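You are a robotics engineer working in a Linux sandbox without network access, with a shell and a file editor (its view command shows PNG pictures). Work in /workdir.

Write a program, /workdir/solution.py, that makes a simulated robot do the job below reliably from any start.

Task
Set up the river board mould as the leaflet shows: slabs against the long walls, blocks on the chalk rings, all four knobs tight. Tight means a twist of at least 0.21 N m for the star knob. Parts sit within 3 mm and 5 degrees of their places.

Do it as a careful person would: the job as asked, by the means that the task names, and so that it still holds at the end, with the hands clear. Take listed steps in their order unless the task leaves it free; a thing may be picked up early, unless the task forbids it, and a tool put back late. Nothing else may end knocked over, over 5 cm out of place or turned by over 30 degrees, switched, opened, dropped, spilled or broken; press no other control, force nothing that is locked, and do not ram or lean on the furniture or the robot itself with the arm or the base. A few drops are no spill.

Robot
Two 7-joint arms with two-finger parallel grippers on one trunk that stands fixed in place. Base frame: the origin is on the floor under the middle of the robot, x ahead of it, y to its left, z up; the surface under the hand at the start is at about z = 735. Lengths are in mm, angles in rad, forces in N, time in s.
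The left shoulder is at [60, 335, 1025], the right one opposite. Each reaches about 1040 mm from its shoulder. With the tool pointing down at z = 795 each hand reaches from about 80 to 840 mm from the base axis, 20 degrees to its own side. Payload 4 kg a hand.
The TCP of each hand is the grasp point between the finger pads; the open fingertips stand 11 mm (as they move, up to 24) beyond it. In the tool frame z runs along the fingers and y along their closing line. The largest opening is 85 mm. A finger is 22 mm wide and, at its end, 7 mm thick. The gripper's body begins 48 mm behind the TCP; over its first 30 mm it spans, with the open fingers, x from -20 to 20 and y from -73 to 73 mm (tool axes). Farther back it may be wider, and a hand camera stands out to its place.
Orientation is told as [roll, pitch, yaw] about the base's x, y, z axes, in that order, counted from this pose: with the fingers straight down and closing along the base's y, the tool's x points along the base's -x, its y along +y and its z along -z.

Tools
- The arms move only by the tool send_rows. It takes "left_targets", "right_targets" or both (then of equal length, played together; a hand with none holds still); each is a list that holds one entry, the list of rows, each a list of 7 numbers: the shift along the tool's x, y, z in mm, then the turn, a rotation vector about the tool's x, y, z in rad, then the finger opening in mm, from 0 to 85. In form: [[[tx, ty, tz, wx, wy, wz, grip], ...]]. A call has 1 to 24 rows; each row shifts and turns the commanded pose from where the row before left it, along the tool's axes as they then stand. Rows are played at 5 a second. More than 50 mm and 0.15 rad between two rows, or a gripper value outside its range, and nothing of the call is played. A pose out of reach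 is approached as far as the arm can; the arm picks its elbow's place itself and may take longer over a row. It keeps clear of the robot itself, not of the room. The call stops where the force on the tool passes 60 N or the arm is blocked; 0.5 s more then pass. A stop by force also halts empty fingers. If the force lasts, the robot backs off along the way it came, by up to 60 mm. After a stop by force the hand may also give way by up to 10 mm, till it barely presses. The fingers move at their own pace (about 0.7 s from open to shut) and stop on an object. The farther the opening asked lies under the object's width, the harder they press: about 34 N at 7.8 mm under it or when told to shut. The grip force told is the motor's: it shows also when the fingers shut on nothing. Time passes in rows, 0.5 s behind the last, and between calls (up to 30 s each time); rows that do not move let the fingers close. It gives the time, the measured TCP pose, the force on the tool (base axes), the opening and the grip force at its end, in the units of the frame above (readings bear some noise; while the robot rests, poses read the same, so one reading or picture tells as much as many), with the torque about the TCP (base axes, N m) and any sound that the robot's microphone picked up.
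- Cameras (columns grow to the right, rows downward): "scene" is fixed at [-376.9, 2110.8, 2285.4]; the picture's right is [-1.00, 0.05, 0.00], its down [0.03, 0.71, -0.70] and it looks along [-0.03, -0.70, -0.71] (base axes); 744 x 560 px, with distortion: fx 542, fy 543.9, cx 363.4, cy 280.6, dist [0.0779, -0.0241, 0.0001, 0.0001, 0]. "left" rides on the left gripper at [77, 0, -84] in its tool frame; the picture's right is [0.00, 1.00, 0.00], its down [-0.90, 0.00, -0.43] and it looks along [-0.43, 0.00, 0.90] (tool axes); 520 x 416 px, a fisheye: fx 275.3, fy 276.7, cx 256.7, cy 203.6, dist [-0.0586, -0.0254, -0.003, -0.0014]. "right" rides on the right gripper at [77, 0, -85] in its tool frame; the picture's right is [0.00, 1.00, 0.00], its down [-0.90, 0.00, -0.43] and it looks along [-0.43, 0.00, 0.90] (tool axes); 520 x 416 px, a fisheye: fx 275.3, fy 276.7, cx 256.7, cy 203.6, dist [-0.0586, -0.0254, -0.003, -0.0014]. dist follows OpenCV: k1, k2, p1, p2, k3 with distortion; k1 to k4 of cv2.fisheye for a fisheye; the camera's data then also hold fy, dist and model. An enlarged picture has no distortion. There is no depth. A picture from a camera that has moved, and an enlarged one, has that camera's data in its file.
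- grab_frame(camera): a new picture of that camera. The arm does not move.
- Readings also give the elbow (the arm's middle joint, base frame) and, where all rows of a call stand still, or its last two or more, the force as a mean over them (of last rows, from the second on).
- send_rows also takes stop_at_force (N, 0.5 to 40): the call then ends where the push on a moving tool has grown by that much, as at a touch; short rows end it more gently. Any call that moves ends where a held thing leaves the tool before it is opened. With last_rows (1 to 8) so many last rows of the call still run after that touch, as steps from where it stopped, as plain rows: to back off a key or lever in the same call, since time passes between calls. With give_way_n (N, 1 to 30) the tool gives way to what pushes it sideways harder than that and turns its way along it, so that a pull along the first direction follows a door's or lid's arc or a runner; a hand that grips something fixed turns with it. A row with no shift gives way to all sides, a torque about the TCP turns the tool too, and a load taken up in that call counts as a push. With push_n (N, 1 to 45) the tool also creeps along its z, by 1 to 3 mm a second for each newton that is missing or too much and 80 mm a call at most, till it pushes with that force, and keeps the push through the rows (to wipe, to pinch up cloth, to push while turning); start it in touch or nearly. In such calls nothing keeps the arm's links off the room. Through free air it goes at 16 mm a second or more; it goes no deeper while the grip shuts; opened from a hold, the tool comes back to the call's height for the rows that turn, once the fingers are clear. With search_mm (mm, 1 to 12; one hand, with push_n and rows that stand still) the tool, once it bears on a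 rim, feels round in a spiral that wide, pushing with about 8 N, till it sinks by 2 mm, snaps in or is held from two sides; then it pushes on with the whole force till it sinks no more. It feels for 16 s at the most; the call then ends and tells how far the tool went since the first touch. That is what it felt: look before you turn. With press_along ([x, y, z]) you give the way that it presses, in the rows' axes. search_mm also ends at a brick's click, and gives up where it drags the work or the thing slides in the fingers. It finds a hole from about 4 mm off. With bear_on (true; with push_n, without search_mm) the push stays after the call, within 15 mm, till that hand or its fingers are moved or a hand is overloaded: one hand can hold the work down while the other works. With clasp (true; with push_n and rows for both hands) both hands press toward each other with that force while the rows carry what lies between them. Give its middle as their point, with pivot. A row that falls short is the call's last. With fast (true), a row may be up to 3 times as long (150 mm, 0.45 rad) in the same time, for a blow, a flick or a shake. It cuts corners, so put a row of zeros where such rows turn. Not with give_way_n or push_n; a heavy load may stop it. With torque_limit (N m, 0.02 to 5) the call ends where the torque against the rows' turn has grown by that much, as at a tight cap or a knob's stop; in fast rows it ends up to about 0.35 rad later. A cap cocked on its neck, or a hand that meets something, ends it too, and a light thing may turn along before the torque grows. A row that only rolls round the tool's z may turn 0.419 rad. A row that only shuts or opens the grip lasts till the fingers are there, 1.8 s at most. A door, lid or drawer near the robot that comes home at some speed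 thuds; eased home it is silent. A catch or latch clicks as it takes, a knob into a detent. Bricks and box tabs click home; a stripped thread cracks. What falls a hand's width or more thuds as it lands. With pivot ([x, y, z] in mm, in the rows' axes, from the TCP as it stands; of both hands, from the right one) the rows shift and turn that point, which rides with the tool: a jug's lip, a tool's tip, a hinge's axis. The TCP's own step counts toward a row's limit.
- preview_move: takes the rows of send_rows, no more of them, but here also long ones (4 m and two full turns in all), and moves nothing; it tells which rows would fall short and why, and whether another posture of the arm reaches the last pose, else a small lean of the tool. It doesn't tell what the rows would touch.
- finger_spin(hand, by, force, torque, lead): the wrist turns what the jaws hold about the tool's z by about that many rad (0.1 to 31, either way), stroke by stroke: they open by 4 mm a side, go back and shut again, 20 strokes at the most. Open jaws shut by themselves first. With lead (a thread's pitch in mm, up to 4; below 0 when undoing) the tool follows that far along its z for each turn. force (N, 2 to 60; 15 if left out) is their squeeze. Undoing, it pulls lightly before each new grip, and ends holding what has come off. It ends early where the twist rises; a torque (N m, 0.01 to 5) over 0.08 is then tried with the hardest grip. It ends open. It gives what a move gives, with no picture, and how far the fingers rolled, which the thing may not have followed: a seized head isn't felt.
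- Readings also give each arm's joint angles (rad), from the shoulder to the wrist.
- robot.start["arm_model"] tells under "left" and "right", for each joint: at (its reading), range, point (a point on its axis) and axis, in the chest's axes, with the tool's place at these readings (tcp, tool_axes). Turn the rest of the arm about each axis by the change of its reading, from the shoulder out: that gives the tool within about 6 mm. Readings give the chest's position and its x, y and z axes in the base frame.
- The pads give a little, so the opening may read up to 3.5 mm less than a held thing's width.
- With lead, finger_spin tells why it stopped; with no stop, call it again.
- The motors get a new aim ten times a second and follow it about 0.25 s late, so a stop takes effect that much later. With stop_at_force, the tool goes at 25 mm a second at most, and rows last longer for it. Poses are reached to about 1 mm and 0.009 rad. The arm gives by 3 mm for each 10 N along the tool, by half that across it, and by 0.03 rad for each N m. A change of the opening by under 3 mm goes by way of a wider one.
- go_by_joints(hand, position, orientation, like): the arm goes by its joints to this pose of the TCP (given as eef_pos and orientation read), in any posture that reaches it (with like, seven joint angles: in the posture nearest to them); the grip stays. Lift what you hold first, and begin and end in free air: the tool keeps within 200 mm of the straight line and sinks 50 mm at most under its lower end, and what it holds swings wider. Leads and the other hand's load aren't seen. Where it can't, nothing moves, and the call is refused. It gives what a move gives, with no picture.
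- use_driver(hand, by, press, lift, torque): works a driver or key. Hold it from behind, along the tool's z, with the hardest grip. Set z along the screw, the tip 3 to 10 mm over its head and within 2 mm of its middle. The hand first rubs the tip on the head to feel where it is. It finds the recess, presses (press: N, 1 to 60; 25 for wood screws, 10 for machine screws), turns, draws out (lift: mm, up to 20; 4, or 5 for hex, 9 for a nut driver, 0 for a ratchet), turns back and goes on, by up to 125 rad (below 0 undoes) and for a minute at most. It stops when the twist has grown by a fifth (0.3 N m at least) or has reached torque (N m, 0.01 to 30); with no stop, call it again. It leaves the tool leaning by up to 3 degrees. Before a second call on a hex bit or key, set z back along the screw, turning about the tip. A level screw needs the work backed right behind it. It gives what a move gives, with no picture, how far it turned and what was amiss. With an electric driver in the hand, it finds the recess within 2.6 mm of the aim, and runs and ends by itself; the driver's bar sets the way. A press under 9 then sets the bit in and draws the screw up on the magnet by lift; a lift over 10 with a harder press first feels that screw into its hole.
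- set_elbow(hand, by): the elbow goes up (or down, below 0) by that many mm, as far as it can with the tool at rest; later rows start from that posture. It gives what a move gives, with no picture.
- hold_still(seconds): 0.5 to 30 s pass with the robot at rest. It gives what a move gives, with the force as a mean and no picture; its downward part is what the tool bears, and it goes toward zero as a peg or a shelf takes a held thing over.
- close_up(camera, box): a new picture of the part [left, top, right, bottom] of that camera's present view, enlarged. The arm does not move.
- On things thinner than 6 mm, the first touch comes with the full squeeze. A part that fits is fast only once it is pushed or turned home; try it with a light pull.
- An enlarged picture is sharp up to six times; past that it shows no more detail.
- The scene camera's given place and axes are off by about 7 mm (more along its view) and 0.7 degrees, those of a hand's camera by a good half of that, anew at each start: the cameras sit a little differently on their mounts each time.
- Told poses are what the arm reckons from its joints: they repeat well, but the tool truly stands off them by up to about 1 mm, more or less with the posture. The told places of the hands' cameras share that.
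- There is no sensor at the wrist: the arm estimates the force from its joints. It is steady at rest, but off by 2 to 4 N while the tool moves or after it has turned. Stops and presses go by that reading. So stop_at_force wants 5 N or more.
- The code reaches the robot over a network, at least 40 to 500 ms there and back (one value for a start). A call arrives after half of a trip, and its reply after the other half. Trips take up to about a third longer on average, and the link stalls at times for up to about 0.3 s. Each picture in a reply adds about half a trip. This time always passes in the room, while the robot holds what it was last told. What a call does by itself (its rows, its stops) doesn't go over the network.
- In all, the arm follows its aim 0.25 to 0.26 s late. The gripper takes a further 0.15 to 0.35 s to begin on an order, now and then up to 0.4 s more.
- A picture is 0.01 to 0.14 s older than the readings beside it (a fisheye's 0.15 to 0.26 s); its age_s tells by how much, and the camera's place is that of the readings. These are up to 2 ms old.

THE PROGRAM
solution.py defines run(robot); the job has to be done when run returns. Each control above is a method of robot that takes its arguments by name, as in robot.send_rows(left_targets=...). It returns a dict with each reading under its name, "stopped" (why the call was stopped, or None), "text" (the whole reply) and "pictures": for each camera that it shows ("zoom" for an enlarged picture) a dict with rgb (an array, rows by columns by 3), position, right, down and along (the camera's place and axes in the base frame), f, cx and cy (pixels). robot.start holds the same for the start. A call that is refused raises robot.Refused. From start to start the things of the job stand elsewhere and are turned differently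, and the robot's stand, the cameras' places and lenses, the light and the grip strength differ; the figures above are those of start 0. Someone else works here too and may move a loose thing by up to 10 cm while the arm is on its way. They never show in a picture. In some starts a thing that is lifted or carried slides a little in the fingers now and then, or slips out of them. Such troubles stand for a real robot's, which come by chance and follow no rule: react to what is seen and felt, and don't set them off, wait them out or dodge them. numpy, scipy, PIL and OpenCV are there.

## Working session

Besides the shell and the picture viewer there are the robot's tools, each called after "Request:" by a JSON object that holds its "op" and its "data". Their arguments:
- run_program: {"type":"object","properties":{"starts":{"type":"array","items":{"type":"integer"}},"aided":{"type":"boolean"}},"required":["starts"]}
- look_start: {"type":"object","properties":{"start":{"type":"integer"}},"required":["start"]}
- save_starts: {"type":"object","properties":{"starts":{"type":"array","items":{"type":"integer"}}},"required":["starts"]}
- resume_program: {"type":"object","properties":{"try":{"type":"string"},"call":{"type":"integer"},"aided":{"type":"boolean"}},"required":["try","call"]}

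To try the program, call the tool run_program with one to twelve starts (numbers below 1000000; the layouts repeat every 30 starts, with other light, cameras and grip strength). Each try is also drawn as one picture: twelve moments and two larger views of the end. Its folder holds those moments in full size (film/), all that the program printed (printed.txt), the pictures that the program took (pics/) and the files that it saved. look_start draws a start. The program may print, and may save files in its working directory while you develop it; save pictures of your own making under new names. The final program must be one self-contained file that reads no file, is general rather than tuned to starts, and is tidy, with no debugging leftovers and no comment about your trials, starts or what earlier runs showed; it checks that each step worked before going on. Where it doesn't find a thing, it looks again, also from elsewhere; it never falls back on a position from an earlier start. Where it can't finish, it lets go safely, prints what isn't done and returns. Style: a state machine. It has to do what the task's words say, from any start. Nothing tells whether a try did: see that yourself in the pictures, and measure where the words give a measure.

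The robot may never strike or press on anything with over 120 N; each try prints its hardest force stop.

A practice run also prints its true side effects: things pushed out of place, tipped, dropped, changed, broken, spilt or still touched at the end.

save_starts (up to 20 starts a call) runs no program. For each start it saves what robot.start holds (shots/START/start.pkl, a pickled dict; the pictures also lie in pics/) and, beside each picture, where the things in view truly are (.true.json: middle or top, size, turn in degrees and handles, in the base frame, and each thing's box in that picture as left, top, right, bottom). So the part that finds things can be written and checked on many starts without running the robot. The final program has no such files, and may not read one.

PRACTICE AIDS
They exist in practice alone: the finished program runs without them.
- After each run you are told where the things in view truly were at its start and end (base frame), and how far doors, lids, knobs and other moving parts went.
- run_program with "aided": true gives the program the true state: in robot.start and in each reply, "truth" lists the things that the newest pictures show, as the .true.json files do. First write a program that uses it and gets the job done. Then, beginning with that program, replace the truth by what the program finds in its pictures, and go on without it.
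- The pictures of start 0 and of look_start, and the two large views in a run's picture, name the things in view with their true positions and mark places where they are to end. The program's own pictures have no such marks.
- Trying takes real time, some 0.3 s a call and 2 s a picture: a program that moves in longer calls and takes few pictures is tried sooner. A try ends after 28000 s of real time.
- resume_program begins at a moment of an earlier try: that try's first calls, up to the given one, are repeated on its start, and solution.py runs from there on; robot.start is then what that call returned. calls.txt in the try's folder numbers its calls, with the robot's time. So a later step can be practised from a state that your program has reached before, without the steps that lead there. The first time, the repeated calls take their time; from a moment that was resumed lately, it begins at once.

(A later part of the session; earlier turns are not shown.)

```bash
cd /workdir; cat src/i_job.py
```

```text
# ---------------------------------------------------------------- the job, as a state machine

State = enum.Enum("State", "UNFOLD FIND_PLATE CALIBRATE SURVEY SEARCH FIND_MOULD CHOOSE APPROACH GRASP CARRY ALIGN INSERT "
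                           "RELEASE CHECK DRAG START_THREAD REGRIP SPIN TIGHTEN CHECK_KNOB INSPECT RECOVER PUT_ASIDE "
                           "SET_DOWN FINISH DONE")

# Where the left hand looks from: x and y from the plate's middle, height and yaw. The right hand mirrors them.
PLATE_STATIONS = [(-20, 0, 915, 40), (-50, 0, 930, 160), (-20, 0, 915, 270)]
TABLE_STATIONS = [(-200, 70, 960, 20), (-170, 200, 970, 270), (30, 300, 970, 270), (30, 330, 970, 90), (-150, 380, 970, 90)]

MOST_SETBACKS = 30


class Job:
    """Each state has a method of its name, which does that step, checks it and gives the next state."""

    def __init__(self, robot):
        self.robot = robot
        self.arms = [Arm(robot, side) for side in ("left", "right")]
        self.views = [View(robot.start["pictures"][arm.side], arm) for arm in self.arms]
        self.arm = self.bench = self.plan = self.dragging = self.part = self.held = self.inspected = None
        self.setbacks = 0
        self.tries = collections.Counter()

    def step(self, state):
        try:
            return getattr(self, state.name.lower())()
        except (Setback, self.robot.Refused) as trouble:
            print(f"{state.name}: {trouble}")
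            self.setbacks += 1
            if state is State.FINISH:
                return State.DONE
            return State.RECOVER if self.setbacks < MOST_SETBACKS + 4 else State.FINISH

    # ------------------------------------------------------------ getting about

    def unfold(self):
        for arm in self.arms:
            arm.unfold([420 + 40 * (self.setbacks % 3), (400 - 60 * (self.setbacks % 2)) * arm.sign, 1060])
        return State.FIND_PLATE

    def travel(self, arm, goal, **options):
        """Take a hand, with what it holds, over everything to a pose."""
        arm.raise_elbow()
        if self.bench is None or self.bench.board is None:
            arm.go(goal, **options)
        elif self.held is None or arm is not self.arm:
            arm.go(*route(arm, goal, self.bench.relief()), **options)
        else:
            kind = self.part.kind
            arm.go(*route(arm, goal, self.bench.relief(self.part), carrying_height(kind), carry(self.held, kind.hull)), **options)

    def park(self, arm):
        goal = pointing_down([480, 470 * arm.sign, 1000], 90 * arm.sign)
        if apart(arm.tool, goal)[0] > 20:
            self.travel(arm, goal)

    def use(self, arm):
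        for other in self.arms:
            if other is not arm:
                self.park(other)
        self.arm = arm

    def rise(self, height=SAFE_Z):
        """Take the fingertips straight up to a height."""
        self.arm.go(with_tips_at(self.arm.aim, self.arm.gap, height), step=16, rest=2)

    def look_from(self, place, yaw):
        """A picture from above a place, or from as near to it as the arm gets with ease."""
        arm, home = self.arm, np.array([420, 200 * self.arm.sign, place[2]])
        poses = [pointing_down(place + share * (home - place), yaw) for share in np.linspace(0, 1, 16)]
        if self.held is None:
            arm.opening = 85.0
        self.travel(arm, next((pose for pose in poses if arm.strain(pose) < 1), poses[-1]), rest=2)
        return arm.look()

    def look_from_station(self, x, y, z, yaw):
        middle = carry(self.bench.plate, PLATE_MIDDLE)
        return self.look_from(np.array([middle[0] + x, middle[1] + y * self.arm.sign, z]), yaw * self.arm.sign)

    def look_round(self, place, height=960):
        return [self.look_from(np.r_[place[:2] + 40 * about(EZ, yaw)[:2, 0], height], yaw)
                for yaw in self.arm.sign * np.array([60, 170, 280])]

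    def look_at(self, part):
        return self.arm.look(part.place, 44) if part.kind.round else self.arm.look()

    # ------------------------------------------------------------ finding things

    def find_plate(self):
        plate = None if self.tries["plate"] else spot_plate(self.views)
        self.tries["plate"] += 1
        if plate is None:
            self.views = []
            for arm in self.arms:
                self.use(arm)
                self.views += [self.look_from(np.array([x, 120 * arm.sign, 1020]), yaw * arm.sign)
                               for x, yaw in ((420, 0), (520, 60 + 30 * (self.tries["plate"] % 3)))]
            plate = spot_plate(self.views)
        if plate is None:
            raise Setback("the plate was not found")
        self.bench = Bench(plate)
        return State.CALIBRATE

    def calibrate(self):
        """Learn from the plate how each camera sits on its hand and how it shows colours, and look over the table."""
        bench, self.views = self.bench, []
        for arm in self.arms:
            self.use(arm)
            wide, near = [], []
            for station in PLATE_STATIONS:
                wide.append(self.look_from_station(*station))
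                near.append(arm.look(carry(bench.plate, 20 * EZ), 110))
            plate, quality = fit_camera(arm, bench.plate, wide + near)
            if quality < 0.6:
                self.bench = None
                raise Setback("the plate did not show clearly")
            bench.plate = plate
            self.views += wide + [self.look_from_station(*station) for station in TABLE_STATIONS]
        return self.take_stock()

    def survey(self):
        """Look over the whole table again."""
        self.views = []
        for arm in sorted(self.arms, key=lambda arm: arm is not self.arm):
            self.use(arm)
            sway = 25 * (self.tries["survey"] % 3 - 1)
            self.views += [self.look_from_station(x, y + sway, z, yaw + sway / 2) for x, y, z, yaw in PLATE_STATIONS + TABLE_STATIONS]
        self.tries["survey"] += 1
        self.bench.measure_plate(best_views(self.views, self.bench.plate[:3, 3]))
        return self.take_stock()

    def take_stock(self):
        bench = self.bench
        bench.map_surroundings(self.views)
        bench.parts = bench.seated()
        chart = Chart(self.views, bench.plate[:2, 3] - (265, 540), bench.plate[:2, 3] + (200, 560), 3.0)
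        for kind in KIT:
            bench.find(kind, chart)
        return State.CHOOSE

    def search(self):
        """Look round the place where a part was lost."""
        kind, place = self.part.kind, self.part.place
        views = self.look_round(place)
        self.views = views + self.views
        self.bench.find(kind, Chart(views, place[:2] - 220, place[:2] + 220, 2.5))
        return State.CHOOSE

    def find_mould(self):
        """Look for the mould after it has been moved."""
        self.tries["mould"] += 1
        views = self.look_round(carry(self.bench.plate, PLATE_MIDDLE), 990)
        if self.tries["mould"] > 6 or not self.bench.find_plate_again(views):
            raise Setback("the mould was not found again")
        return State.CHOOSE if self.held is None else State.CARRY

    # ------------------------------------------------------------ choosing and fetching a part

    def choose(self):
        """Pick the next step of the leaflet, the part for it and the hand."""
        bench, slots = self.bench, self.bench.open_slots()
        if self.setbacks >= MOST_SETBACKS:
            return State.FINISH
        rounds = 1 if bench.goals(KNOB) else 2
        slack = [knob for knob in bench.seated(KNOB) if knob.screwing.times_tight < rounds]
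        if slack:
            self.part = min(slack, key=lambda knob: knob.screwing.arm is not self.arm)
            self.tries[self.part.slot] += 1
            return State.REGRIP if self.tries[self.part.slot] < 5 else State.FINISH
        if (not slots or slots[0].kind is BAR and not bench.seated(BAR)) and self.inspected != len(slots):
            return State.INSPECT
        if not slots:
            return State.FINISH
        kind, self.inspected = slots[0].kind, None
        self.tries[kind] += 1
        if self.tries[kind] > 3 * KIT[kind] + 6:
            return State.FINISH
        parts = bench.loose(kind)
        if not parts:
            return State.SURVEY if self.tries["survey"] < 4 else State.FINISH
        for self.part in parts if kind is SLAB else []:
            self.dragging = plan_slab_drag(bench, self.arms, self.part)
            if self.dragging:
                return State.DRAG
        self.plan = plan_next(bench, self.arms, parts)
        if self.plan:
            self.part = self.plan.part
            return State.APPROACH
        for self.part in parts if kind in (SLAB, BAR) else []:
            self.dragging = self.part.tilt < 3 and plan_freeing(bench, self.arms, self.part)
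            if self.dragging:
                return State.DRAG
        self.part = parts[self.tries[kind] % len(parts)]
        bench.parts.remove(self.part)
        return State.SEARCH

    def approach(self):
        """Go over the part and see where it lies now."""
        bench, part = self.bench, self.part
        self.use(self.plan.arm)
        for _ in range(3):
            self.arm.opening = self.plan.opening
            above = over_part(self.plan)
            self.travel(self.arm, above, rest=2)
            if not self.relocate(part, self.look_at(part)):
                bench.parts.remove(part)
                return State.SEARCH
            drop = self.plan.drop
            self.plan = plan_move(bench, [self.arm], [part], bench.goals(part.kind) if drop.slot else [(None, drop.target)])
            if self.plan is None:
                return State.CHOOSE
            distance, angle = apart(over_part(self.plan), above)
            if distance < 20 and angle < 20:
                return State.GRASP
        return State.CHOOSE

    def relocate(self, part, view):
        """Fit a part anew in a fresh picture, and in the earlier ones too if it has not moved. False if it is gone."""
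        bench = self.bench
        pose, rating = bench.locate(part.kind, part.pose, [view], part)
        if rating > 0.4 and part.tilt > 1 and size(pose[:3, 3] - part.place) < 5:
            pose = bench.locate(part.kind, pose, [view] + best_views(self.views, part.place, 3), part)[0]
        if rating > 0.4:
            part.pose, part.rating = pose, rating
        return rating > 0.4

    def grasp(self):
        arm, plan, part = self.arm, self.plan, self.part
        arm.opening = plan.opening
        arm.settle(over_part(plan))
        arm.move(plan.tool, step=5, stop_at_force=10)
        if apart(arm.tool, plan.tool)[0] > 3:
            raise Setback(f"a finger met something beside a {self.part.kind.name}")
        arm.grip(plan.hold.width - 12)
        if not self.grips():
            raise Setback(f"the fingers did not close on a {self.part.kind.name}")
        part.pose = squared(part.pose, arm.tool, plan.held)
        if plan.drop.slot:
            self.bench.fit_gripped(part, arm.tool, self.look_at(part))
        arm.strength, self.held = arm.squeeze, inverse(arm.tool) @ part.pose
        arm.go(shifted(arm.aim, 30 * EZ), step=10)
        return State.CARRY

    def grips(self):
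        """Whether the fingers stand as they would on the part."""
        spare = self.arm.gap - self.plan.hold.width
        return (-7.0 if self.part.kind is KNOB else -3.5) < spare < 2.5 and self.arm.squeeze > 5

    def carry(self):
        seat = self.seat()
        self.travel(self.arm, lifted(seat, self.part.kind, seat @ self.held), rest=2)
        if not self.grips():
            raise Setback(f"a {self.part.kind.name} slipped out")
        return State.ALIGN if self.plan.drop.slot else State.SET_DOWN

    def seat(self):
        """The tool's pose when the held part is at its place."""
        drop = self.plan.drop
        if drop.slot is None:
            return drop.tool
        target = landing(drop.slot, self.bench.target(drop.slot))
        return Part(self.part.kind, drop.tool @ self.held).nearest_way(target) @ inverse(self.held)

    # ------------------------------------------------------------ putting it in place

    def align(self):
        """Measure the part in the fingers and its place below, and bring the one just over the other."""
        arm, bench, part, slot = self.arm, self.bench, self.part, self.plan.drop.slot
        for _ in range(4):
            part.pose = arm.tool @ self.held
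            views = [arm.look()] + ([self.look_at(part)] if part.kind.round else [])
            if bench.fit_held(part, arm.tool, views[-1]) and self.tries[part, "slid"] < 3:
                self.tries[part, "slid"] += 1
                return State.PUT_ASIDE
            self.held = inverse(arm.tool) @ part.pose
            if not bench.measure_plate(views):
                return State.FIND_MOULD
            for guide in bench.guides(part.kind):
                bench.refresh(guide, views)
            above = shifted(self.seat(), (slot.entry + (20 if part.kind.round else 7)) * EZ)
            if arm.strain(above) == math.inf or bench.relief(part).room(shifted(self.seat(), 2.5 * EZ), arm.gap) < 0:
                raise Setback(f"the {part.kind.name} cannot be put down as it is held")
            distance, angle = apart(arm.tool, above)
            if distance < 2.5 and angle < 1.5:
                arm.settle(above)
                return State.INSERT
            arm.go(above, step=12, rest=2)
        raise Setback(f"the {part.kind.name} could not be lined up")

    def insert(self):
        """Lower the part, slowly where it enters its guides and where it lands."""
        arm, kind, entry, seat = self.arm, self.part.kind, self.plan.drop.slot.entry, self.seat()
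        if kind is KNOB:
            arm.sink(seat, (entry + 3, 5), (entry - 3, 2))
            if abs(arm.tool[2, 3] - seat[2, 3] - entry) > 4:
                raise Setback("the knob did not meet its stud")
            return State.START_THREAD
        entered = arm.sink(seat, (entry + 3, 5)) and (not entry or arm.wriggle(seat, entry + 2, max(entry - 4, 0)))
        if entered:
            arm.sink(seat, (4, 5), (-2, 2))
        if arm.tool[2, 3] - seat[2, 3] > 3 or not self.grips():
            raise Setback(f"the {kind.name} did not go down")
        self.part.pose = arm.tool @ self.held
        return State.RELEASE

    def release(self):
        self.held = None
        self.arm.grip(self.plan.drop.opening)
        self.rise(max(SAFE_Z, top_of(self.part) + 15))
        return State.CHECK

    def check(self):
        """See where the part has ended up."""
        bench, part, view = self.bench, self.part, self.look_at(self.part)
        rating, goals = 0.0, [goal for goal in bench.goals(part.kind) if size(goal[1][:3, 3] - part.place) < 25]
        for slot, target in goals:
            if not part.kind.round and bench.measure_plate([view]):
                target = bench.target(slot)
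            level = frame([*part.place[:2], target[2, 3]], swing(part.pose[:3, 2], EZ) @ part.pose[:3, :3])
            pose, rating = best_fit(part.kind, [level], [view], bench.blockers(part), level_play(8, 10), 4.0,
                                    part.kind.seated_edges, 0.8)
            if rating > 0.5:
                part.pose, part.rating = grooves_sorted(part.kind, pose, [view]), rating
                part.slot = slot if part.sits_at(target) else None
        if rating <= 0.5 and not self.relocate(part, view):
            bench.parts.remove(part)
            return State.SEARCH
        return State.CHOOSE

    def drag(self):
        """Slide a part with the fingertips: a slab to its wall, or a part away from what hems it in."""
        drag, part = self.dragging, self.part
        self.use(drag.arm)
        arm, lying = drag.arm, part.pose
        arm.opening = DRAG_GAP
        self.travel(arm, shifted(drag.tools[0], 50 * EZ), rest=2)
        if not self.relocate(part, arm.look()):
            self.bench.parts.remove(part)
            return State.SEARCH
        if apart(part.pose, lying)[0] > 3:
            return State.CHOOSE
        start, *onward = (shifted(tool, part.place - lying[:3, 3]) for tool in drag.tools)
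        arm.sink(start, (5, 5), (-DRAG_DEPTH, 2))
        if abs(arm.tool[2, 3] - start[2, 3]) > 3:
            raise Setback(f"the fingertips did not come down on the {part.kind.name}")
        arm.move(*(shifted(tool, (arm.aim[2, 3] - tool[2, 3]) * EZ) for tool in onward), step=4)
        arm.go(shifted(arm.aim, 7 * EZ), step=2)
        part.pose = drag.goal
        self.rise()
        return State.CHECK

    # ------------------------------------------------------------ knobs

    def start_thread(self):
        """Press the knob on its stud and turn it until the thread takes it down."""
        arm, knob, slot, strokes = self.arm, self.part, self.plan.drop.slot, self.plan.drop.strokes
        seat, sweep = self.bench.target(slot), min(180, strokes.high - strokes.low)
        if (arm.tool @ self.held)[2, 3] - seat[2, 3] > slot.entry - 1.5:
            arm.press([arm.aim] * 2, 6, search_mm=3)
        axis = frame(((arm.tool @ self.held)[:3, 3] + seat[:3, 3]) / 2)
        arm.press([axis @ frame(rot=about(EZ, -angle)) @ inverse(axis) @ arm.aim
                   for angle in np.linspace(0, sweep, math.ceil(sweep / 8.3) + 1)[1:]], 5)
        knob.pose = arm.tool @ self.held
        if knob.place[2] - seat[2, 3] > 8.5:
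            raise Setback("the knob's thread did not take")
        knob.slot, self.held = slot, None
        knob.screwing = Screwing(arm, strokes, knob, seat)
        return State.SPIN

    def regrip(self):
        """Come down round a knob that is on its stud."""
        knob, screwing = self.part, self.part.screwing
        self.use(screwing.arm)
        arm, screwing.angle = self.arm, screwing.strokes.high - 30
        arm.opening = KNOB_OPENING
        self.travel(arm, screwing.tool(screwing.angle, 40), rest=2)
        if not self.measure_knob():
            return State.FIND_MOULD
        arm.move(screwing.tool(screwing.angle, screwing.height), step=5, stop_at_force=10)
        if apart(arm.tool, screwing.tool(screwing.angle, screwing.height))[0] > 3:
            raise Setback("a finger met the knob")
        return State.TIGHTEN

    def measure_knob(self):
        """See how high the knob stands on its stud and how its star is turned. False if the mould has moved."""
        bench, knob, views = self.bench, self.part, [self.arm.look(), self.look_at(self.part)]
        if not bench.measure_plate(views):
            return False
        seat = bench.target(knob.slot)
        starts = [seat @ frame(height * EZ, about(EZ, spin)) for height in (0, 5) for spin in (0, 20, 40)]
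        pose, rating = best_fit(KNOB, starts, views[1:], bench.blockers(knob), stiffness([0.4, 0.4, 3], [0.1, 0.1, 10]), 3.0)
        if rating < 0.35:
            raise Setback("the knob does not show on its stud")
        knob.pose = pose
        knob.screwing.note(seat)
        return True

    def spin(self):
        """Run the knob down with a light grip, until it stays behind in the fingers."""
        while self.part.screwing.turned < 14 * 360:
            if not self.part.screwing.stroke():
                return State.TIGHTEN
        self.let_go_of_knob()
        return State.FINISH

    def tighten(self):
        """Turn on with a firm grip. The star only forces the fingers apart at about twice the twist that is asked."""
        if not self.part.screwing.forces_fingers_apart():
            return State.SPIN
        self.let_go_of_knob()
        return State.CHECK_KNOB

    def check_knob(self):
        """A knob only counts as tight if it sits on its bar."""
        if not self.measure_knob():
            return State.FIND_MOULD
        if self.part.screwing.height > (2.5 if self.part.screwing.turned < 5 * 360 else 4.5):
            raise Setback("a knob binds before it is down")
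        self.part.screwing.times_tight += 1
        return State.CHOOSE

    def let_go_of_knob(self):
        self.arm.grip(KNOB_OPENING)
        self.rise(top_of(self.part) + 25)

    # ------------------------------------------------------------ trouble, and the end

    def recover(self):
        """Back straight up, and go on from what the hand holds."""
        arm, part = self.arm, self.part
        if self.held is not None and self.grips():
            self.tries[part] += 1
            arm.go(lifted(arm.aim, part.kind, arm.aim @ self.held), step=10)
            return State.CARRY if self.tries[part] % 2 and self.plan.drop.slot else State.PUT_ASIDE
        lost = self.held is not None
        if lost:
            part.pose, self.held = arm.tool @ self.held, None
            self.bench.parts.remove(part)
        if arm:
            arm.grip(max(arm.opening, arm.gap + 4 * (arm.squeeze > 2)))
            self.rise(SAFE_Z + 20)
        if self.bench is None or self.bench.board is None:
            return State.UNFOLD
        return State.SEARCH if lost else State.CHOOSE

    def put_aside(self):
        """Choose a free spot of the board for the held part, so that it can be taken anew."""
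        spots = [(None, spot) for spot in free_spots(self.bench, self.part, 8)
                 if self.plan.drop.slot or apart(spot, self.plan.drop.target)[0] > 20]
        drop = plan_drop(self.arm, self.part.kind, self.plan.hold, spots, self.bench.relief(self.part))
        if drop is NO_DROP:
            raise Setback("there is no free spot")
        self.plan = self.plan._replace(drop=drop)
        return State.CARRY

    def set_down(self):
        """Put the part on its free spot by touch, however it may have slid, and press it level."""
        arm, part, drop = self.arm, self.part, self.plan.drop
        arm.sink(drop.tool, (25, 5), (-2, 3))
        arm.press([arm.aim] * 3, TOUCH)
        if arm.tool[2, 3] - drop.tool[2, 3] > part.kind.depths[0] + 3 or not self.grips():
            raise Setback(f"the {part.kind.name} did not come to stand")
        part.pose, part.moved_aside = drop.tool @ self.plan.held, True
        return State.RELEASE

    def inspect(self):
        """Look the mould over before the bars go on, and at the end. What is off its place counts as loose again."""
        bench = self.bench
        views = self.look_round(carry(bench.plate, PLATE_MIDDLE), 915)
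        if not bench.measure_plate(views):
            return State.FIND_MOULD
        for part in bench.seated(LEVEL) if bench.seated(BAR) else bench.seated(SLAB) + bench.seated(BLOCK):
            if not (bench.refresh(part, views) and part.sits_at(bench.target(part.slot), 0.4)):
                part.slot = None
        self.inspected = len(bench.open_slots())
        return State.CHOOSE

    def finish(self):
        """Let go of whatever is still held where it touches down, take the hands away and tell what is left."""
        undone = [slot.name for slot in (self.bench.open_slots() if self.bench else LEAFLET)]
        undone += [f"tightening the {knob.slot.name}" for knob in (self.bench.seated(KNOB) if self.bench else [])
                   if not knob.screwing.times_tight]
        print("Not done: " + ", ".join(undone) if undone else "The mould is set up.")
        if self.held is not None:
            self.arm.sink(self.arm.aim, (TABLE_Z - self.arm.aim[2, 3], 4))
            self.release()
        for arm in self.arms:
            self.park(arm)
        return State.DONE


def run(robot):
    job, state = Job(robot), State.UNFOLD
    while state is not State.DONE:
        state = job.step(state)
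```

```bash
cd /workdir; cat trace.py restore.py dev.py build.py ed.py; ls; cat tmp_a.py; cat xm.py | head -120
```

```text
# ---- development tracing
import pickle, time, io, sys, os
np.set_printoptions(precision=2, suppress=True, linewidth=220)
_OUT = open('out.txt', 'w'); _LOG = open('log.pks', 'wb'); _N = [0, 0]; _T = [0.0]
def say(*a): _print(*a, file=_OUT, flush=True)
_print = print
def print(*a): say('!!', *a); _print(('%.0f ' % _T[0]) + ' '.join(map(str, a))[:110])
def pz(p): return 'None' if p is None else f"{p[:3,3]} yaw {heading(p[:3,0]):.1f} up {p[:3,2]*100}"
def dump(kind, **kw): pickle.dump(dict(kind=kind, call=_N[0], **kw), _LOG); _LOG.flush()
def _who():
    f = sys._getframe(2); n = []
    while f and len(n) < 2:
        if f.f_code.co_name not in ('play', '_play', 'move', 'wait', '_read', 'read', '_vinit', 'look', '<listcomp>', 'step', '_step', 'run'): n.append(f.f_code.co_name)
        f = f.f_back
    return '<'.join(n)
_read0 = Arm.read
def _read(s, r):
    _read0(s, r); h = s.side; _T[0] = r['time']
    extra = [l for l in r.get('text', '').split('\n') if l and not l.startswith(('time', 'left_', 'right_', 'chest', 'left joints', 'right joints'))]
    say(' #%d' % _N[0], r['time'], _who(), h[0], r[h+'_eef_pos'], r[h+'_orientation'], 'F', r[h+'_force'], 'M', r[h+'_moment'], 'gap', r[h+'_finger_gap'], r[h+'_grasp_force'], 'q', np.array(r[h+'_joint angles']), ' | '.join(extra)[:330] if _N[0] else '')
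Arm.read = _read
_play0 = Arm.play
def _play(s, poses, *a, **k):
    r = _play0(s, poses, *a, **k)
    if len(poses): say('     err', s.tool[:3, 3] - poses[-1][:3, 3], np.degrees(turn_of(s.tool[:3, :3] @ poses[-1][:3, :3].T)), len(poses))
    return r
Arm.play = _play
_vinit0 = View.__init__
def _vinit(s, picture, arm):
    _vinit0(s, picture, arm); s.number = _N[1]; _N[1] += 1
    dump('view', cam=picture, hand=arm.side, gap=arm.gap, told_mount=arm.told_mount, mount=arm.mount, white=arm.white, tag=_who(), number=s.number)
    say(' view', s.number, _who(), arm.side[0], picture.get('model', 'zoom'))
View.__init__ = _vinit
class _Robot:
    def __init__(s, r): s.r = r; s.start = r.start; s.Refused = r.Refused
    def __getattr__(s, n):
        def f(**kw):
            _N[0] += 1
            return getattr(s.r, n)(**kw)
        return f
class _P(pickle.Pickler):
    def persistent_id(s, o):
        if isinstance(o, Kind): return ('kind', o.name)
        if isinstance(o, Slot): return ('slot', o.name)
        if isinstance(o, _Robot): return ('robot',)
        if isinstance(o, View): return ('view', o.number, o.arm.side)
        if isinstance(o, type) and o.__name__ in globals() and globals()[o.__name__] is o and o.__name__ != 'Rotation': return ('class', o.__name__)
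        if type(o) in (Plan, Drop, Drag): return ('nt', type(o).__name__, o._asdict())
    def reducer_override(s, o):
        if type(o) in (Job, Arm, Bench, Part, Hold, Strokes, Screwing): return (object.__new__, (type(o),), o.__dict__)
        return NotImplemented
_step0 = Job.step
def _step(s, state):
    b = io.BytesIO(); _P(b).dump(s); dump('job', state=state.name, job=b.getvalue(), views=_N[1], time=_T[0])
    t = time.process_time(); say('==', state.name, '#%d' % _N[0], 't %.0f' % _T[0])
    new = _step0(s, state); p = s.part
    if state.name in ('CALIBRATE', 'SURVEY', 'SEARCH', 'FIND_MOULD') and s.bench:
        say('   plate', pz(s.bench.plate))
        for q in s.bench.loose(): say('   part', q.kind.name, pz(q.pose), '%.2f' % q.rating)
    elif state.name in ('CHOOSE', 'APPROACH') and s.plan:
        P = s.plan; say('   plan', P.part.kind.name, pz(P.part.pose), 'r%.2f' % P.part.rating, P.arm.side, 'cost %.1f' % P.cost, 'hold', P.hold.pose[:3, 3], 'lean', P.hold.lean, 'open %.0f/%.0f/%.0f' % (P.hold.width, P.opening, P.drop.opening), P.drop.slot and P.drop.slot.name)
    elif p and s.bench: say('   ', p.kind.name, pz(inverse(s.bench.plate) @ p.pose), 'r%.2f' % p.rating, p.slot and p.slot.name, '| plate', pz(s.bench.plate)[:38], p.screwing and 'turned %.0f h %.1f' % (p.screwing.turned, p.screwing.height) or '')
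    if state.name == 'INSPECT':
        for q in s.bench.parts: say('   seen', q.kind.name, (inverse(s.bench.plate) @ q.pose)[:3, 3], q.slot and q.slot.name)
    say('   cpu %.1f' % (time.process_time() - t))
    return new
Job.step = _step
_fh0 = Bench.fit_held
def _fh(s, part, tool, views):
    a = part.pose; r = _fh0(s, part, tool, views)
    try: return r
    finally: say('   held', 'SLID' if r else '', 'shift', (part.pose[:3, 3] - a[:3, 3]) @ tool[:3, :3], 'turn', np.degrees(turn_of(part.pose[:3, :3] @ a[:3, :3].T)) @ tool[:3, :3], 'r%.2f' % part.rating)
Bench.fit_held = _fh
exec(open('/workdir/restore.py').read()) if 'RESUME' in globals() else None
_run0 = run
def run(robot):
    t = time.time()
    try:
        if 'RESUME' in globals():
            job, state, rec = restore(*RESUME, _Robot(robot)); _N[:] = rec['call'], rec['views']
            for v in job.views: dump('view', **{k: x for k, x in v.log.items() if k not in ('kind', 'call')})
            while state is not State.DONE and state.name not in globals().get('STOP_AT', ()): state = job.step(state)
        else: _run0(_Robot(robot))
    except BaseException:
        import traceback; say(traceback.format_exc()); _print(traceback.format_exc()[-300:])
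    _print('real %.0f cpu %.0f calls %d pics %d' % (time.time() - t, time.process_time(), _N[0], _N[1]))
import pickle, io, types
def records(run):
    out = []
    with open(f'/workdir/runs/{run}/log.pks', 'rb') as f:
        while True:
            try: out.append(pickle.load(f))
            except Exception: return out
def rebuild(l, arm):
    v = object.__new__(View); gap, mount = arm.gap, arm.mount; arm.gap = l['gap']
    globals().get('_vinit0', View.__init__)(v, l['cam'], arm); arm.gap = gap; v.number = l['number']; v.log = l
    return v
def restore(run, call, robot=None, state=None, R=None):
    R = R or records(run); rec = [l for l in R if l['kind'] == 'job' and l['call'] == call and state in (None, l['state'])][0]
    class U(pickle.Unpickler):
        def persistent_load(s, p):
            if p[0] == 'kind': return [k for k in KIT if k.name == p[1]][0]
            if p[0] == 'slot': return [k for k in LEAFLET if k.name == p[1]][0]
            if p[0] == 'robot': return robot
            if p[0] == 'class': return globals()[p[1]]
            if p[0] == 'nt': return globals()[p[1]](**{k: p[2].get(k) for k in globals()[p[1]]._fields})
            return p
    job = U(io.BytesIO(rec['job'])).load(); V = {l['number']: l for l in R if l['kind'] == 'view'}
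    arms = {a.side: a for a in job.arms}
    job.views = [rebuild(V[p[1]], arms[p[2]]) for p in job.views]
    for a in job.arms: a.__dict__.setdefault('joints',[0,.3,0,0,0,0,a.__dict__.get('roll')])
    if job.plan: job.plan.hold.__dict__.setdefault('offset',0)
    for k in ('inspected','dragging'): job.__dict__.setdefault(k, None)
    if robot is None: job.view_no = lambda n: rebuild(V[n], arms[V[n]['hand']])
    return job, State[rec['state']], rec
import pickle,glob,sys,types,json
_src=''.join(open(f).read() for f in ['/workdir/src/_head.py']+sorted(glob.glob('/workdir/src/[a-z]*.py')))
exec(compile(_src,'solution','exec'),globals())
from sheet import sheet
np.set_printoptions(precision=2,suppress=True,linewidth=200)
def load(run):
    L=pickle.load(open(run+'/log.pkl','rb'));arms={};V=[]
    for l in L:
        if l['hand'] not in arms:
            tm=l.get('told_mount')
            if tm is None: tm=inverse(frame(*l['pose']))@told_camera(l['cam'])
            arms[l['hand']]=types.SimpleNamespace(told_mount=tm,mount=tm.copy(),side=l['hand'])
        a=arms[l['hand']];a.gap=l['gap'];v=View(l['cam'],a);v.tag=l['tag'];v.log=l;V.append(v)
    return V,arms
def draw(view,items,k=2,blockers=()):
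    im=cv2.resize(np.array(view.log['cam']['rgb']),None,fx=k,fy=k,interpolation=cv2.INTER_CUBIC)
    for e,p in items:
        _,X,_,_=visible_edges(view,e,p,blockers)
        for u in (view.pixels(X)+.5)*k-.5: cv2.circle(im,tuple(np.round(u*8).astype(int).tolist()),8,(0,255,255),-1,cv2.LINE_AA,3)
    return im
def plane(view,T,u0,u1,v0,v1,res,step=10):
    U,W=np.meshgrid(np.arange(u0,u1,res),np.arange(v1,v0,-res))
    im=view.sample(view.pixels(carry(T,np.stack([U,W,0*U],-1)))).clip(0,255)
    im=(255*(im/255)**.7).astype(np.uint8).copy()
    for v in np.arange(np.ceil(v0/step)*step,v1,step):
        cv2.putText(im,str(int(v)),(0,int((v1-v)/res)),0,.35,(255,0,255),1)
        for u in np.arange(np.ceil(u0/step)*step,u1,step): cv2.circle(im,(int(round((u-u0)/res)),int(round((v1-v)/res))),1,(0,255,255),-1)
    for u in np.arange(np.ceil(u0/step)*step,u1,step): cv2.putText(im,str(int(u)),(int((u-u0)/res)-8,10),0,.35,(255,0,255),1)
    return im
def pz(p): return f"{p[:3,3]} yaw {heading(p[:3,0]):.2f} up {p[:3,2]*100}"
if 'gripper_boxes' not in globals():
    def gripper_boxes(gap): return [box_between([-12,s*gap/2,-30],[12,s*(gap/2+9),24]) for s in(1,-1)]+[box_between([-20,s*gap/2,-80],[20,s*75,-12]) for s in(1,-1)]+[box_between([-38,-40,-150],[38,40,-60])]
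def load_start(s):
    d=pickle.load(open(f'/workdir/shots/{s}/start.pkl','rb'));V=[]
    for h in ('left','right'):
        tool=frame(d[h+'_eef_pos'],Rotation.from_euler('xyz',d[h+'_orientation']).as_matrix()@TOOL_DOWN)
        tm=inverse(tool)@told_camera(d['pictures'][h]);a=types.SimpleNamespace(told_mount=tm,mount=tm.copy(),side=h,gap=d[h+'_finger_gap'])
        v=View(d['pictures'][h],a);v.log=dict(cam=d['pictures'][h]);V.append(v)
    return V
def truth(s):
    th={}
    for c in ('scene','left','right'):
        for t in json.load(open(f'/workdir/shots/{s%30}/pics/000_{c}.true.json'))['things']: th[(t['name'],tuple(t['centre']))]=t
    return [th[k] for k in sorted(th)]
def records(run):
    out=[]
    with open(f'/workdir/runs/{run}/log.pks','rb') as f:
        while True:
            try: out.append(pickle.load(f))
            except Exception: return out
def loadv(run,told=False):
    arms={};V=[]
    for l in records(run):
        if l['kind']!='view': continue
        a=arms.setdefault(l['hand'],types.SimpleNamespace(told_mount=l['told_mount'],side=l['hand']))
        a.mount=l['told_mount'].copy() if told else l['mount'];a.gap=l['gap'];v=View(l['cam'],a);v.tag=l['tag'];v.log=l;v.number=len(V);V.append(v)
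    return V,arms
def lab(im,t): return cv2.putText(np.ascontiguousarray(np.clip(im,0,255).astype(np.uint8)),str(t),(5,22),0,.7,(255,0,255),2)
exec(open('/workdir/restore.py').read())
import glob,sys
s=''.join(open(f).read() for f in ['/workdir/src/_head.py']+sorted(glob.glob('/workdir/src/[a-z]*.py')))
for a in sys.argv[1:]: s+=open(a).read()
open('/workdir/solution.py','w').write(s.rstrip()+'\n');compile(s,'s','exec');print(len(s.split('\n')),'lines')
def sub(p,a,b):
    p='/workdir/'+p;s=open(p).read();assert s.count(a)==1,(p,a[:60],s.count(a));open(p,'w').write(s.replace(a,b))
def between(p,a,b,new):
    p='/workdir/'+p;s=open(p).read();assert s.count(a)==1,(p,a[:60],s.count(a));i=s.index(a);j=s.index(b,i+1) if b else len(s);open(p,'w').write(s[:i]+new+s[j:])
a.txt
b.txt
ba0.py
ba1.py
build.py
common.py
d5r.npy
dev.py
e1.py
ed.py
geo.py
geo2.py
geo3.py
geo4.py
geo5.py
lay.py
lay.txt
lg.py
m2.pkl
pics
pl.py
restore.py
runs
sh.py
sheet.py
shots
solution.py
src
start0
t1.py
t10.py
t11.py
t12.py
t13.py
t14.py
t15.py
t16.py
t17.py
t18.py
t19.py
t2.py
t20.py
t21.py
t22.py
t23.py
t24.py
t25.py
t26.py
t27.py
t28.py
t3.py
t4.py
t5.py
t6.py
t7.py
t8.py
t9.py
tmp_a.py
trace.py
x2.py
x3.py
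x4.py
x5.py
x6.py
x7.py
x8.py
x9.py
xb2.py
xbase.py
xm.py
xr.py
RESUME=('021_start123',515)
STOP_AT=('SPIN','RECOVER')

# ---- dev: tumble parts on purpose
_holds0 = holds
def _truth(job):
    r = job.robot.grab_frame(camera='scene'); return r.get('truth')
def tumble(job, part, lean, axis, angle, spot, h, offset=None, yaws=range(0, 360, 15)):
    global holds
    kind = part.kind
    offs = [offset] if offset is not None else [0]
    hs = [Hold(kind, f, o, lean, kind.depths[-1]) for f in (0, 180) for o in offs]
    holds = lambda k, *a: hs if k is kind else _holds0(k, *a)
    global plan_drop
    pd = plan_drop
    plan_drop = lambda *a: Drop(*([0, None, part.pose, part.pose, 50] + [None] * (len(Drop._fields) - 5)))
    try:
        job.part = part; job.plan = plan_move(job.bench, job.arms, [part], [(None, part.pose)])
        if not job.plan: print('no plan', kind.name); return
        state = State.APPROACH
        while state in (State.APPROACH, State.GRASP): state = job.step(state)
        if state is not State.CARRY: print('no grasp', kind.name, state); job.step(State.RECOVER); return
    finally: holds = _holds0; plan_drop = pd
    arm = job.arm; opts = []
    for yaw in yaws:
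        rot = about(EZ, yaw) @ arm.aim[:3, :3] @ about(axis, angle)
        tool = frame([0, 0, 0], rot); p = tool @ job.held
        low = min(carry(p, kind.cloud)[:, 2].min() - h, carry(tool, gripper_points(50))[:, 2].min() - 12)
        tool = shifted(tool, np.r_[spot[:2] - p[:2, 3], spot[2] - low])
        opts.append((arm.strain(tool) + arm.strain(shifted(tool, 80 * EZ)) + (5 if job.bench.relief(part).room(tool, 50) < 3 else 0), yaw, tool))
    c, yaw, tool = min(opts, key=lambda o: o[0]); say('tumble', kind.name, c, yaw)
    try: job.travel(arm, tool)
    except Setback as e: print('tumble', kind.name, e)
    arm.grip(min(85, arm.gap + 22), 3); job.held = None; part.pose = arm.tool @ inverse(arm.tool) @ frame([*spot[:2], spot[2] + kind.height / 2])
    job.rise(930); job.spots.append((kind, np.array(spot)))
def mess(job):
    b = job.bench; P = lambda x, y, z=0: carry(b.plate, [x, y, z]); job.spots = []
    L = lambda k: [p for p in b.loose(k) if p.tilt < 5]
    kn = L(KNOB); bl = L(BLOCK); sw = L(SHORT_WALL); lw = L(LONG_WALL); sl = L(SLAB); lv = L(LEVEL)
    v = int(abs(job.robot.start['left_eef_pos'][0] * 10)) % 2
    for part, a in [(lv[0], (60, EY, -140, P(-20, -120), 5)), (kn[0], (60, EY, -140, P(0, 100), 5)), (kn[1], (30, EY, -75, P(-160, -290, -16), 3)),
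                    (bl[0], (45, EY, -90, P(30, -60), 2)), (sw[0], (0, EX, 38, P(-150, 330, -16), 3, None, (0, 180))),
                    (lw[0], (0, EX, 38 * (2 * v - 1), P(-50, 180, -16), 3, None, (0, 180))), (sl[0], (40, EY, -115, P(0, 30), 2, 60 * (2 * v - 1)))]:
        try: tumble(job, part, *a)
        except Setback as e: print('mess', part.kind.name, e)
def run(robot):
    job, state = Job(_Robot(robot)), State.UNFOLD
    while state is not State.CHOOSE: state = job.step(state)
    mess(job)
    job.step(State.SURVEY)
    T = _truth(job); dump('truth', things=T)
    names = {}
    for t in T:
        if t.get('tilt', 0) > 10:
            c = np.array(t['centre']); say('truth', t); _print(t['name'][:12], t['centre'], t['yaw'], t['tilt'])
            job.use(job.arms[int(c[1] < 0)]); n = _N[1]
            job.look_round(c)
            job.look_from(np.r_[c[:2], 850], 150 * job.arm.sign); job.arm.look(c, 44)
            dump('case', thing=t, views=list(range(n, _N[1])))
    job.step(State.FINISH)
```

```bash
cd /workdir; ls runs | sed 's/_start.*//' | sort | uniq -c | tail -12; for r in runs/01[5-9]* runs/02[0-4]*; do if [ -f $r/out.txt ]; then grep -H -n -A40 'slipped out\|leaves the tool\|left the tool' $r/out.txt | grep -m1 '!!' | sed 's/out.txt//' | cut -c1-140; fi; done
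```

```text
      2 015
      4 016
      4 017
      1 018
      1 019
      1 020
     12 021
      1 022
      1 023
     12 024
      3 025
      1 fake
runs/017_start13/-455-!! CARRY: the arm was stopped on its way
runs/021_start124/-309-!! CARRY: the arm was stopped on its way
runs/021_start130/-565-!! CARRY: the arm was stopped on its way
runs/024_start137/-119-!! CARRY: the arm was stopped on its way
runs/024_start143/-700-!! CARRY: the arm was stopped on its way
```

```bash
cd /workdir; cat lg.py; cat sh.py; grep -h 'thud' runs/01[5-9]*/out.txt runs/02[0-4]*/out.txt | cut -c1-100 | head -30; grep -l thud runs/01[5-9]*/out.txt runs/02[0-4]*/out.txt
```

```text
import sys,re
run,a,b=sys.argv[1],int(sys.argv[2]),int(sys.argv[3]);mode=sys.argv[4] if len(sys.argv)>4 else ''
n=0
for l in open(f'/workdir/runs/{run}/out.txt'):
    m=re.match(r'( #|== \w+ #)(\d+)',l)
    if m: n=int(m.group(2))
    if a<=n<=b:
        if l.startswith('   cpu') and float(l.split()[1])<2: continue
        if l.startswith('     err') and mode!='e': continue
        if mode=='s' and l.startswith((' #',' view')): continue
        if mode!='q': l=re.sub(r' q \[.*?\]','',l)
        if mode!='m': l=re.sub(r' M \[.*?\]','',l)
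        print(re.sub(r' +',' ',l.rstrip())[:260])
from dev import *
R=[l for l in records(sys.argv[1]) if l['kind']=='view']
ix=eval(sys.argv[2]);w=int(sys.argv[3]) if len(sys.argv)>3 else 3
sheet([lab(R[i]['cam']['rgb'],i) for i in ix],w=w,s=int(sys.argv[4]) if len(sys.argv)>4 else 500)
```

```bash
cd /workdir; for r in 017_start13 021_start124 021_start130 024_start137 024_start143; do echo "## $r"; grep -B3 -m1 '!! CARRY' runs/$r/out.txt | grep ' #' | sed 's/ M \[.*q \[[^]]*\]//' | cut -c1-250 | tail -1;  grep -A60 -m1 '!! CARRY' runs/$r/out.txt | grep -v '^ #\|err\|view\|cpu' | head -3 | cut -c1-130; done; grep -c 'SLID' runs/02[14]*/out.txt | tr '\n' ' ' | sed 's/runs.//g; s/.out.txt//g'; grep -h '!!' runs/01[5-9]*/out.txt runs/02[0-4]*/out.txt | sort | uniq -c | sort -rn
```

```text
## 017_start13
 #164 352.6 go<travel r [470.5, -267.5, 820.1] [-0.005, -0.351, 3.136] F [-0.5, -0.7, 1.6] stopped in row 1 (right hand): the held thing left the tool; the commanded pose is now the measured one
!! CARRY: the arm was stopped on its way
    slab [ -19.16 -309.66   -4.84] yaw -0.2 up [-0.04 -1.31 99.99] r0.89 None | plate [530.07  45.26 769.  ] yaw -0.2 up [ - 
== RECOVER #164 t 353
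## 021_start124
 #104 223.8 go<travel l [583.4, 382.6, 820.6] [-0.004, 0.0, 3.033] F [0.2, -0.1, -0.6] stopped in row 1 (left hand): the held thing left the tool; the commanded pose is now the measured one
!! CARRY: the arm was stopped on its way
    short wall [  1.33 286.81   3.97] yaw 173.7 up [  0.1   0.7 100. ] r0.93 None | plate [580.57  95.95 769.  ] yaw -0.3 up [ - 
== RECOVER #104 t 224
## 021_start130
 #190 398.0 go<travel l [421.3, 198.0, 928.9] [0.003, 0.174, -1.58] F [0.3, -0.3, -0.8] stopped in row 8 (left hand): the held thing left the tool; the commanded pose is now the measured one
!! CARRY: the arm was stopped on its way
    slab [-141.16  219.42   -4.99] yaw 89.5 up [ -0.35   0.01 100.  ] r0.90 None | plate [528.9  95.5 769. ] yaw -0.3 up [  0.  
== RECOVER #190 t 398
## 024_start137
 #55 127.2 go<travel l [654.7, 175.6, 822.4] [-0.002, 0.009, 3.142] F [-2.1, 0.6, -0.3] stopped in row 1 (left hand): the held thing left the tool; the commanded pose is now the measured one
!! CARRY: the arm was stopped on its way
    long wall [-42.55 232.73   4.01] yaw 180.0 up [  0.01   0.24 100.  ] r0.82 None | plate [680.63 -55.41 769.  ] yaw -0.2 up [ -
== RECOVER #55 t 127
## 024_start143
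 #233 516.1 go<travel r [558.5, -137.5, 925.4] [0.012, -0.178, 1.613] F [4.5, 0.3, 0.1] stopped in row 18 (right hand): the held thing left the tool; the commanded pose is now the measured one
!! CARRY: the arm was stopped on its way
    slab [ -16.36 -306.95   -4.94] yaw -0.0 up [ -0.11   0.45 100.  ] r0.74 None | plate [579.58 -54.08 769.  ] yaw -0.7 up [ - 
== RECOVER #233 t 516
021_start120:0 021_start121:0 021_start122:1 021_start123:10 021_start124:4 021_start125:7 021_start126:1 021_start127:0 021_start128:1 021_start129:0 021_start130:1 021_start131:3 024_start132:0 024_start133:0 024_start134:0 024_start135:0 024_start136:1 024_start137:0 024_start138:3 024_start139:4 024_start140:0 024_start141:0 024_start142:1 024_start143:4      68 !! CALIBRATE: a pose was out of reach
     64 !! INSERT: the short wall did not go down
     33 !! RECOVER: a pose was out of reach
     32 !! APPROACH: a pose was out of reach
     15 !! The mould is set up.
     15 !! TIGHTEN: a knob binds before it is down
     11 !! CHOOSE: no hand can get at a block
      9 !! SLIDE: no hand can reach round the slab and its wall
      8 !! ALIGN: the slab cannot be put down as it is held
      6 !! ALIGN: the spirit level cannot be put down as it is held
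      6 !! ALIGN: the short wall could not be lined up
      5 !! PUT_ASIDE: there is no free spot
      5 !! CARRY: the arm was stopped on its way
      3 !! ALIGN: the plate is not where it was
      2 !! START_THREAD: the knob's thread did not take
      2 !! Not done: near slab, near right block, near left block, far right block, far left block, right clamp bar, left clamp bar, near right knob, near left knob, far right knob, far left knob, spirit level
      2 !! Not done: near long wall, far long wall, right short wall, left short wall, near slab, far slab, near right block, near left block, far right block, far left block, right clamp bar, left clamp bar, near right knob, near left knob, far right knob, far left knob, spirit level
      2 !! Not done: near left knob, far right knob, far left knob, spirit level, tightening the near right knob
      2 !! Not done: far right block, far left block, right clamp bar, left clamp bar, near right knob, near left knob, far right knob, far left knob, spirit level
      2 !! INSERT: the knob did not meet its stud
      1 !! SET_DOWN: the block did not come to stand
      1 !! Not done: spirit level
      1 !! Not done: right short wall, near slab, far slab, near right block, near left block, far right block, far left block, right clamp bar, left clamp bar, near right knob, near left knob, far right knob, far left knob, spirit level
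      1 !! Not done: right short wall, left short wall, near slab, far slab, near right block, near left block, far right block, far left block, right clamp bar, left clamp bar, near right knob, near left knob, far right knob, far left knob, spirit level
      1 !! Not done: near slab, far slab, near right block, near left block, far right block, far left block, right clamp bar, left clamp bar, near right knob, near left knob, far right knob, far left knob, spirit level
      1 !! Not done: near right knob, far right knob, far left knob, spirit level, tightening the near left knob
      1 !! Not done: near right block, near left block, far right block, far left block, right clamp bar, left clamp bar, near right knob, near left knob, far right knob, far left knob, spirit level
      1 !! Not done: far slab, near right block, near left block, far right block, far left block, right clamp bar, left clamp bar, near right knob, near left knob, far right knob, far left knob, spirit level
      1 !! Not done: far right knob, spirit level
      1 !! Not done: far right knob, far left knob, spirit level
      1 !! Not done: far right block, right clamp bar, left clamp bar, near right knob, near left knob, far right knob, far left knob, spirit level
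      1 !! Not done: far left knob, spirit level
      1 !! INSERT: the long wall did not go down
      1 !! GRASP: the fingers did not close on a slab
      1 !! GRASP: the fingers did not close on a knob
      1 !! GRASP: the fingers did not close on a block
      1 !! GRASP: the arm was stopped on its way
      1 !! CHECK_KNOB: a knob binds before it is down
```

```bash
cd /workdir; for r in 024_start137 024_start139 024_start140 024_start142 025_start6; do echo "## $r"; grep -m3 'out of reach' runs/$r/out.txt | grep ' #' | sed 's/ F \[.* q / q /' | tr -s ' ' | cut -c1-400; done
```

```text
## 024_start137
 #687 1379.9 go<travel l [425.3, -148.7, 910.6] [0.012, -0.369, 2.424] q [ 0.87 1.26 -0.1 0.18 0.01 2.07 -0.2 ] left hand out of reach, approached as far as the arm can: row 24 (row 24: joint 6 at its end (1 is at the shoulder); short by 1.0 mm and 0.07 rad)
 #690 1386.0 go<travel l [423.9, -147.4, 909.9] [0.012, -0.368, 2.363] q [ 0.88 1.25 -0.09 0.2 0.02 2.06 -0.14] left hand out of reach, approached as far as the arm can: row 5 (row 5: joint 6 at its end (1 is at the shoulder); short by 2.0 mm and 0.122 rad)
## 024_start139
 #65 157.3 raise_elbow<travel l [449.7, 213.8, 870.4] [0.0, 0.0, -0.005] q [-0.05 0.51 -0.48 1.89 0.31 0.81 2.56] left hand out of reach, approached as far as the arm can: row 1
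 #444 837.8 raise_elbow<travel l [462.2, 49.3, 891.7] [-0.002, 0.005, -2.0] q [ 0.86 0.6 0.4 1.59 -0.25 1. -1.53] left hand out of reach, approached as far as the arm can: row 1
 #516 994.4 raise_elbow<travel l [337.1, -37.4, 814.1] [0.002, 0.0, -2.588] q [ 1.19 0.67 0.4 1.79 -0.36 0.75 -1.15] left hand out of reach, approached as far as the arm can: row 1
## 024_start140
 #37 65.3 raise_elbow<travel r [380.0, -96.1, 959.3] [0.0, 0.0, -0.354] q [ 0.13 0.38 -0.67 1.78 0.27 1.07 1.89] right hand out of reach, approached as far as the arm can: row 1
 #418 778.9 raise_elbow<travel r [512.1, -61.3, 892.0] [-0.002, -0.002, -0.819] q [ 0.31 0.69 -0.39 1.44 0.28 1.07 1.57] right hand out of reach, approached as far as the arm can: row 1
 #485 931.4 raise_elbow<travel r [511.6, 49.0, 889.1] [0.0, 0.002, -0.9] q [ 0.57 0.81 -0.26 1.17 0.2 1.19 1.42] right hand out of reach, approached as far as the arm can: row 1
## 024_start142
 #1 3.2 raise_elbow<travel r [479.4, -256.0, 1023.8] [0.003, 0.0, 0.0] q [ 0.03 0.31 -0.19 1.56 0.06 1.27 2.91] right hand out of reach, approached as far as the arm can: row 1
 #439 855.8 raise_elbow<travel r [462.6, -58.6, 886.8] [0.003, 0.005, -1.002] q [ 0.5 0.58 -0.13 1.61 0.08 0.95 1.48] right hand out of reach, approached as far as the arm can: row 1
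 #516 1046.6 raise_elbow<travel r [462.0, 51.6, 891.0] [-0.003, 0.0, -0.85] q [ 0.61 0.73 -0.27 1.32 0.2 1.12 1.39] right hand out of reach, approached as far as the arm can: row 1
## 025_start6
 #55 153.7 go<travel l [446.7, -216.3, 900.7] [-0.005, -0.785, 0.745] q [1.26 1.42 0.19 0.04 0.58 1.94 1.34] left hand out of reach, approached as far as the arm can: row 20 (row 20: joint 4 at its end (1 is at the shoulder); short by 5.0 mm and 0.0 rad)
 #57 162.0 go<rise l [446.5, -213.7, 931.5] [-0.012, -0.784, 0.744] q [ 1.25 1.39 -0.14 0.02 0.92 1.97 1.38] left hand out of reach, approached as far as the arm can: row 4 (row 4: joint 4, 5, 6 at its end (1 is at the shoulder); short by 14.0 mm and 0.0 rad)
```

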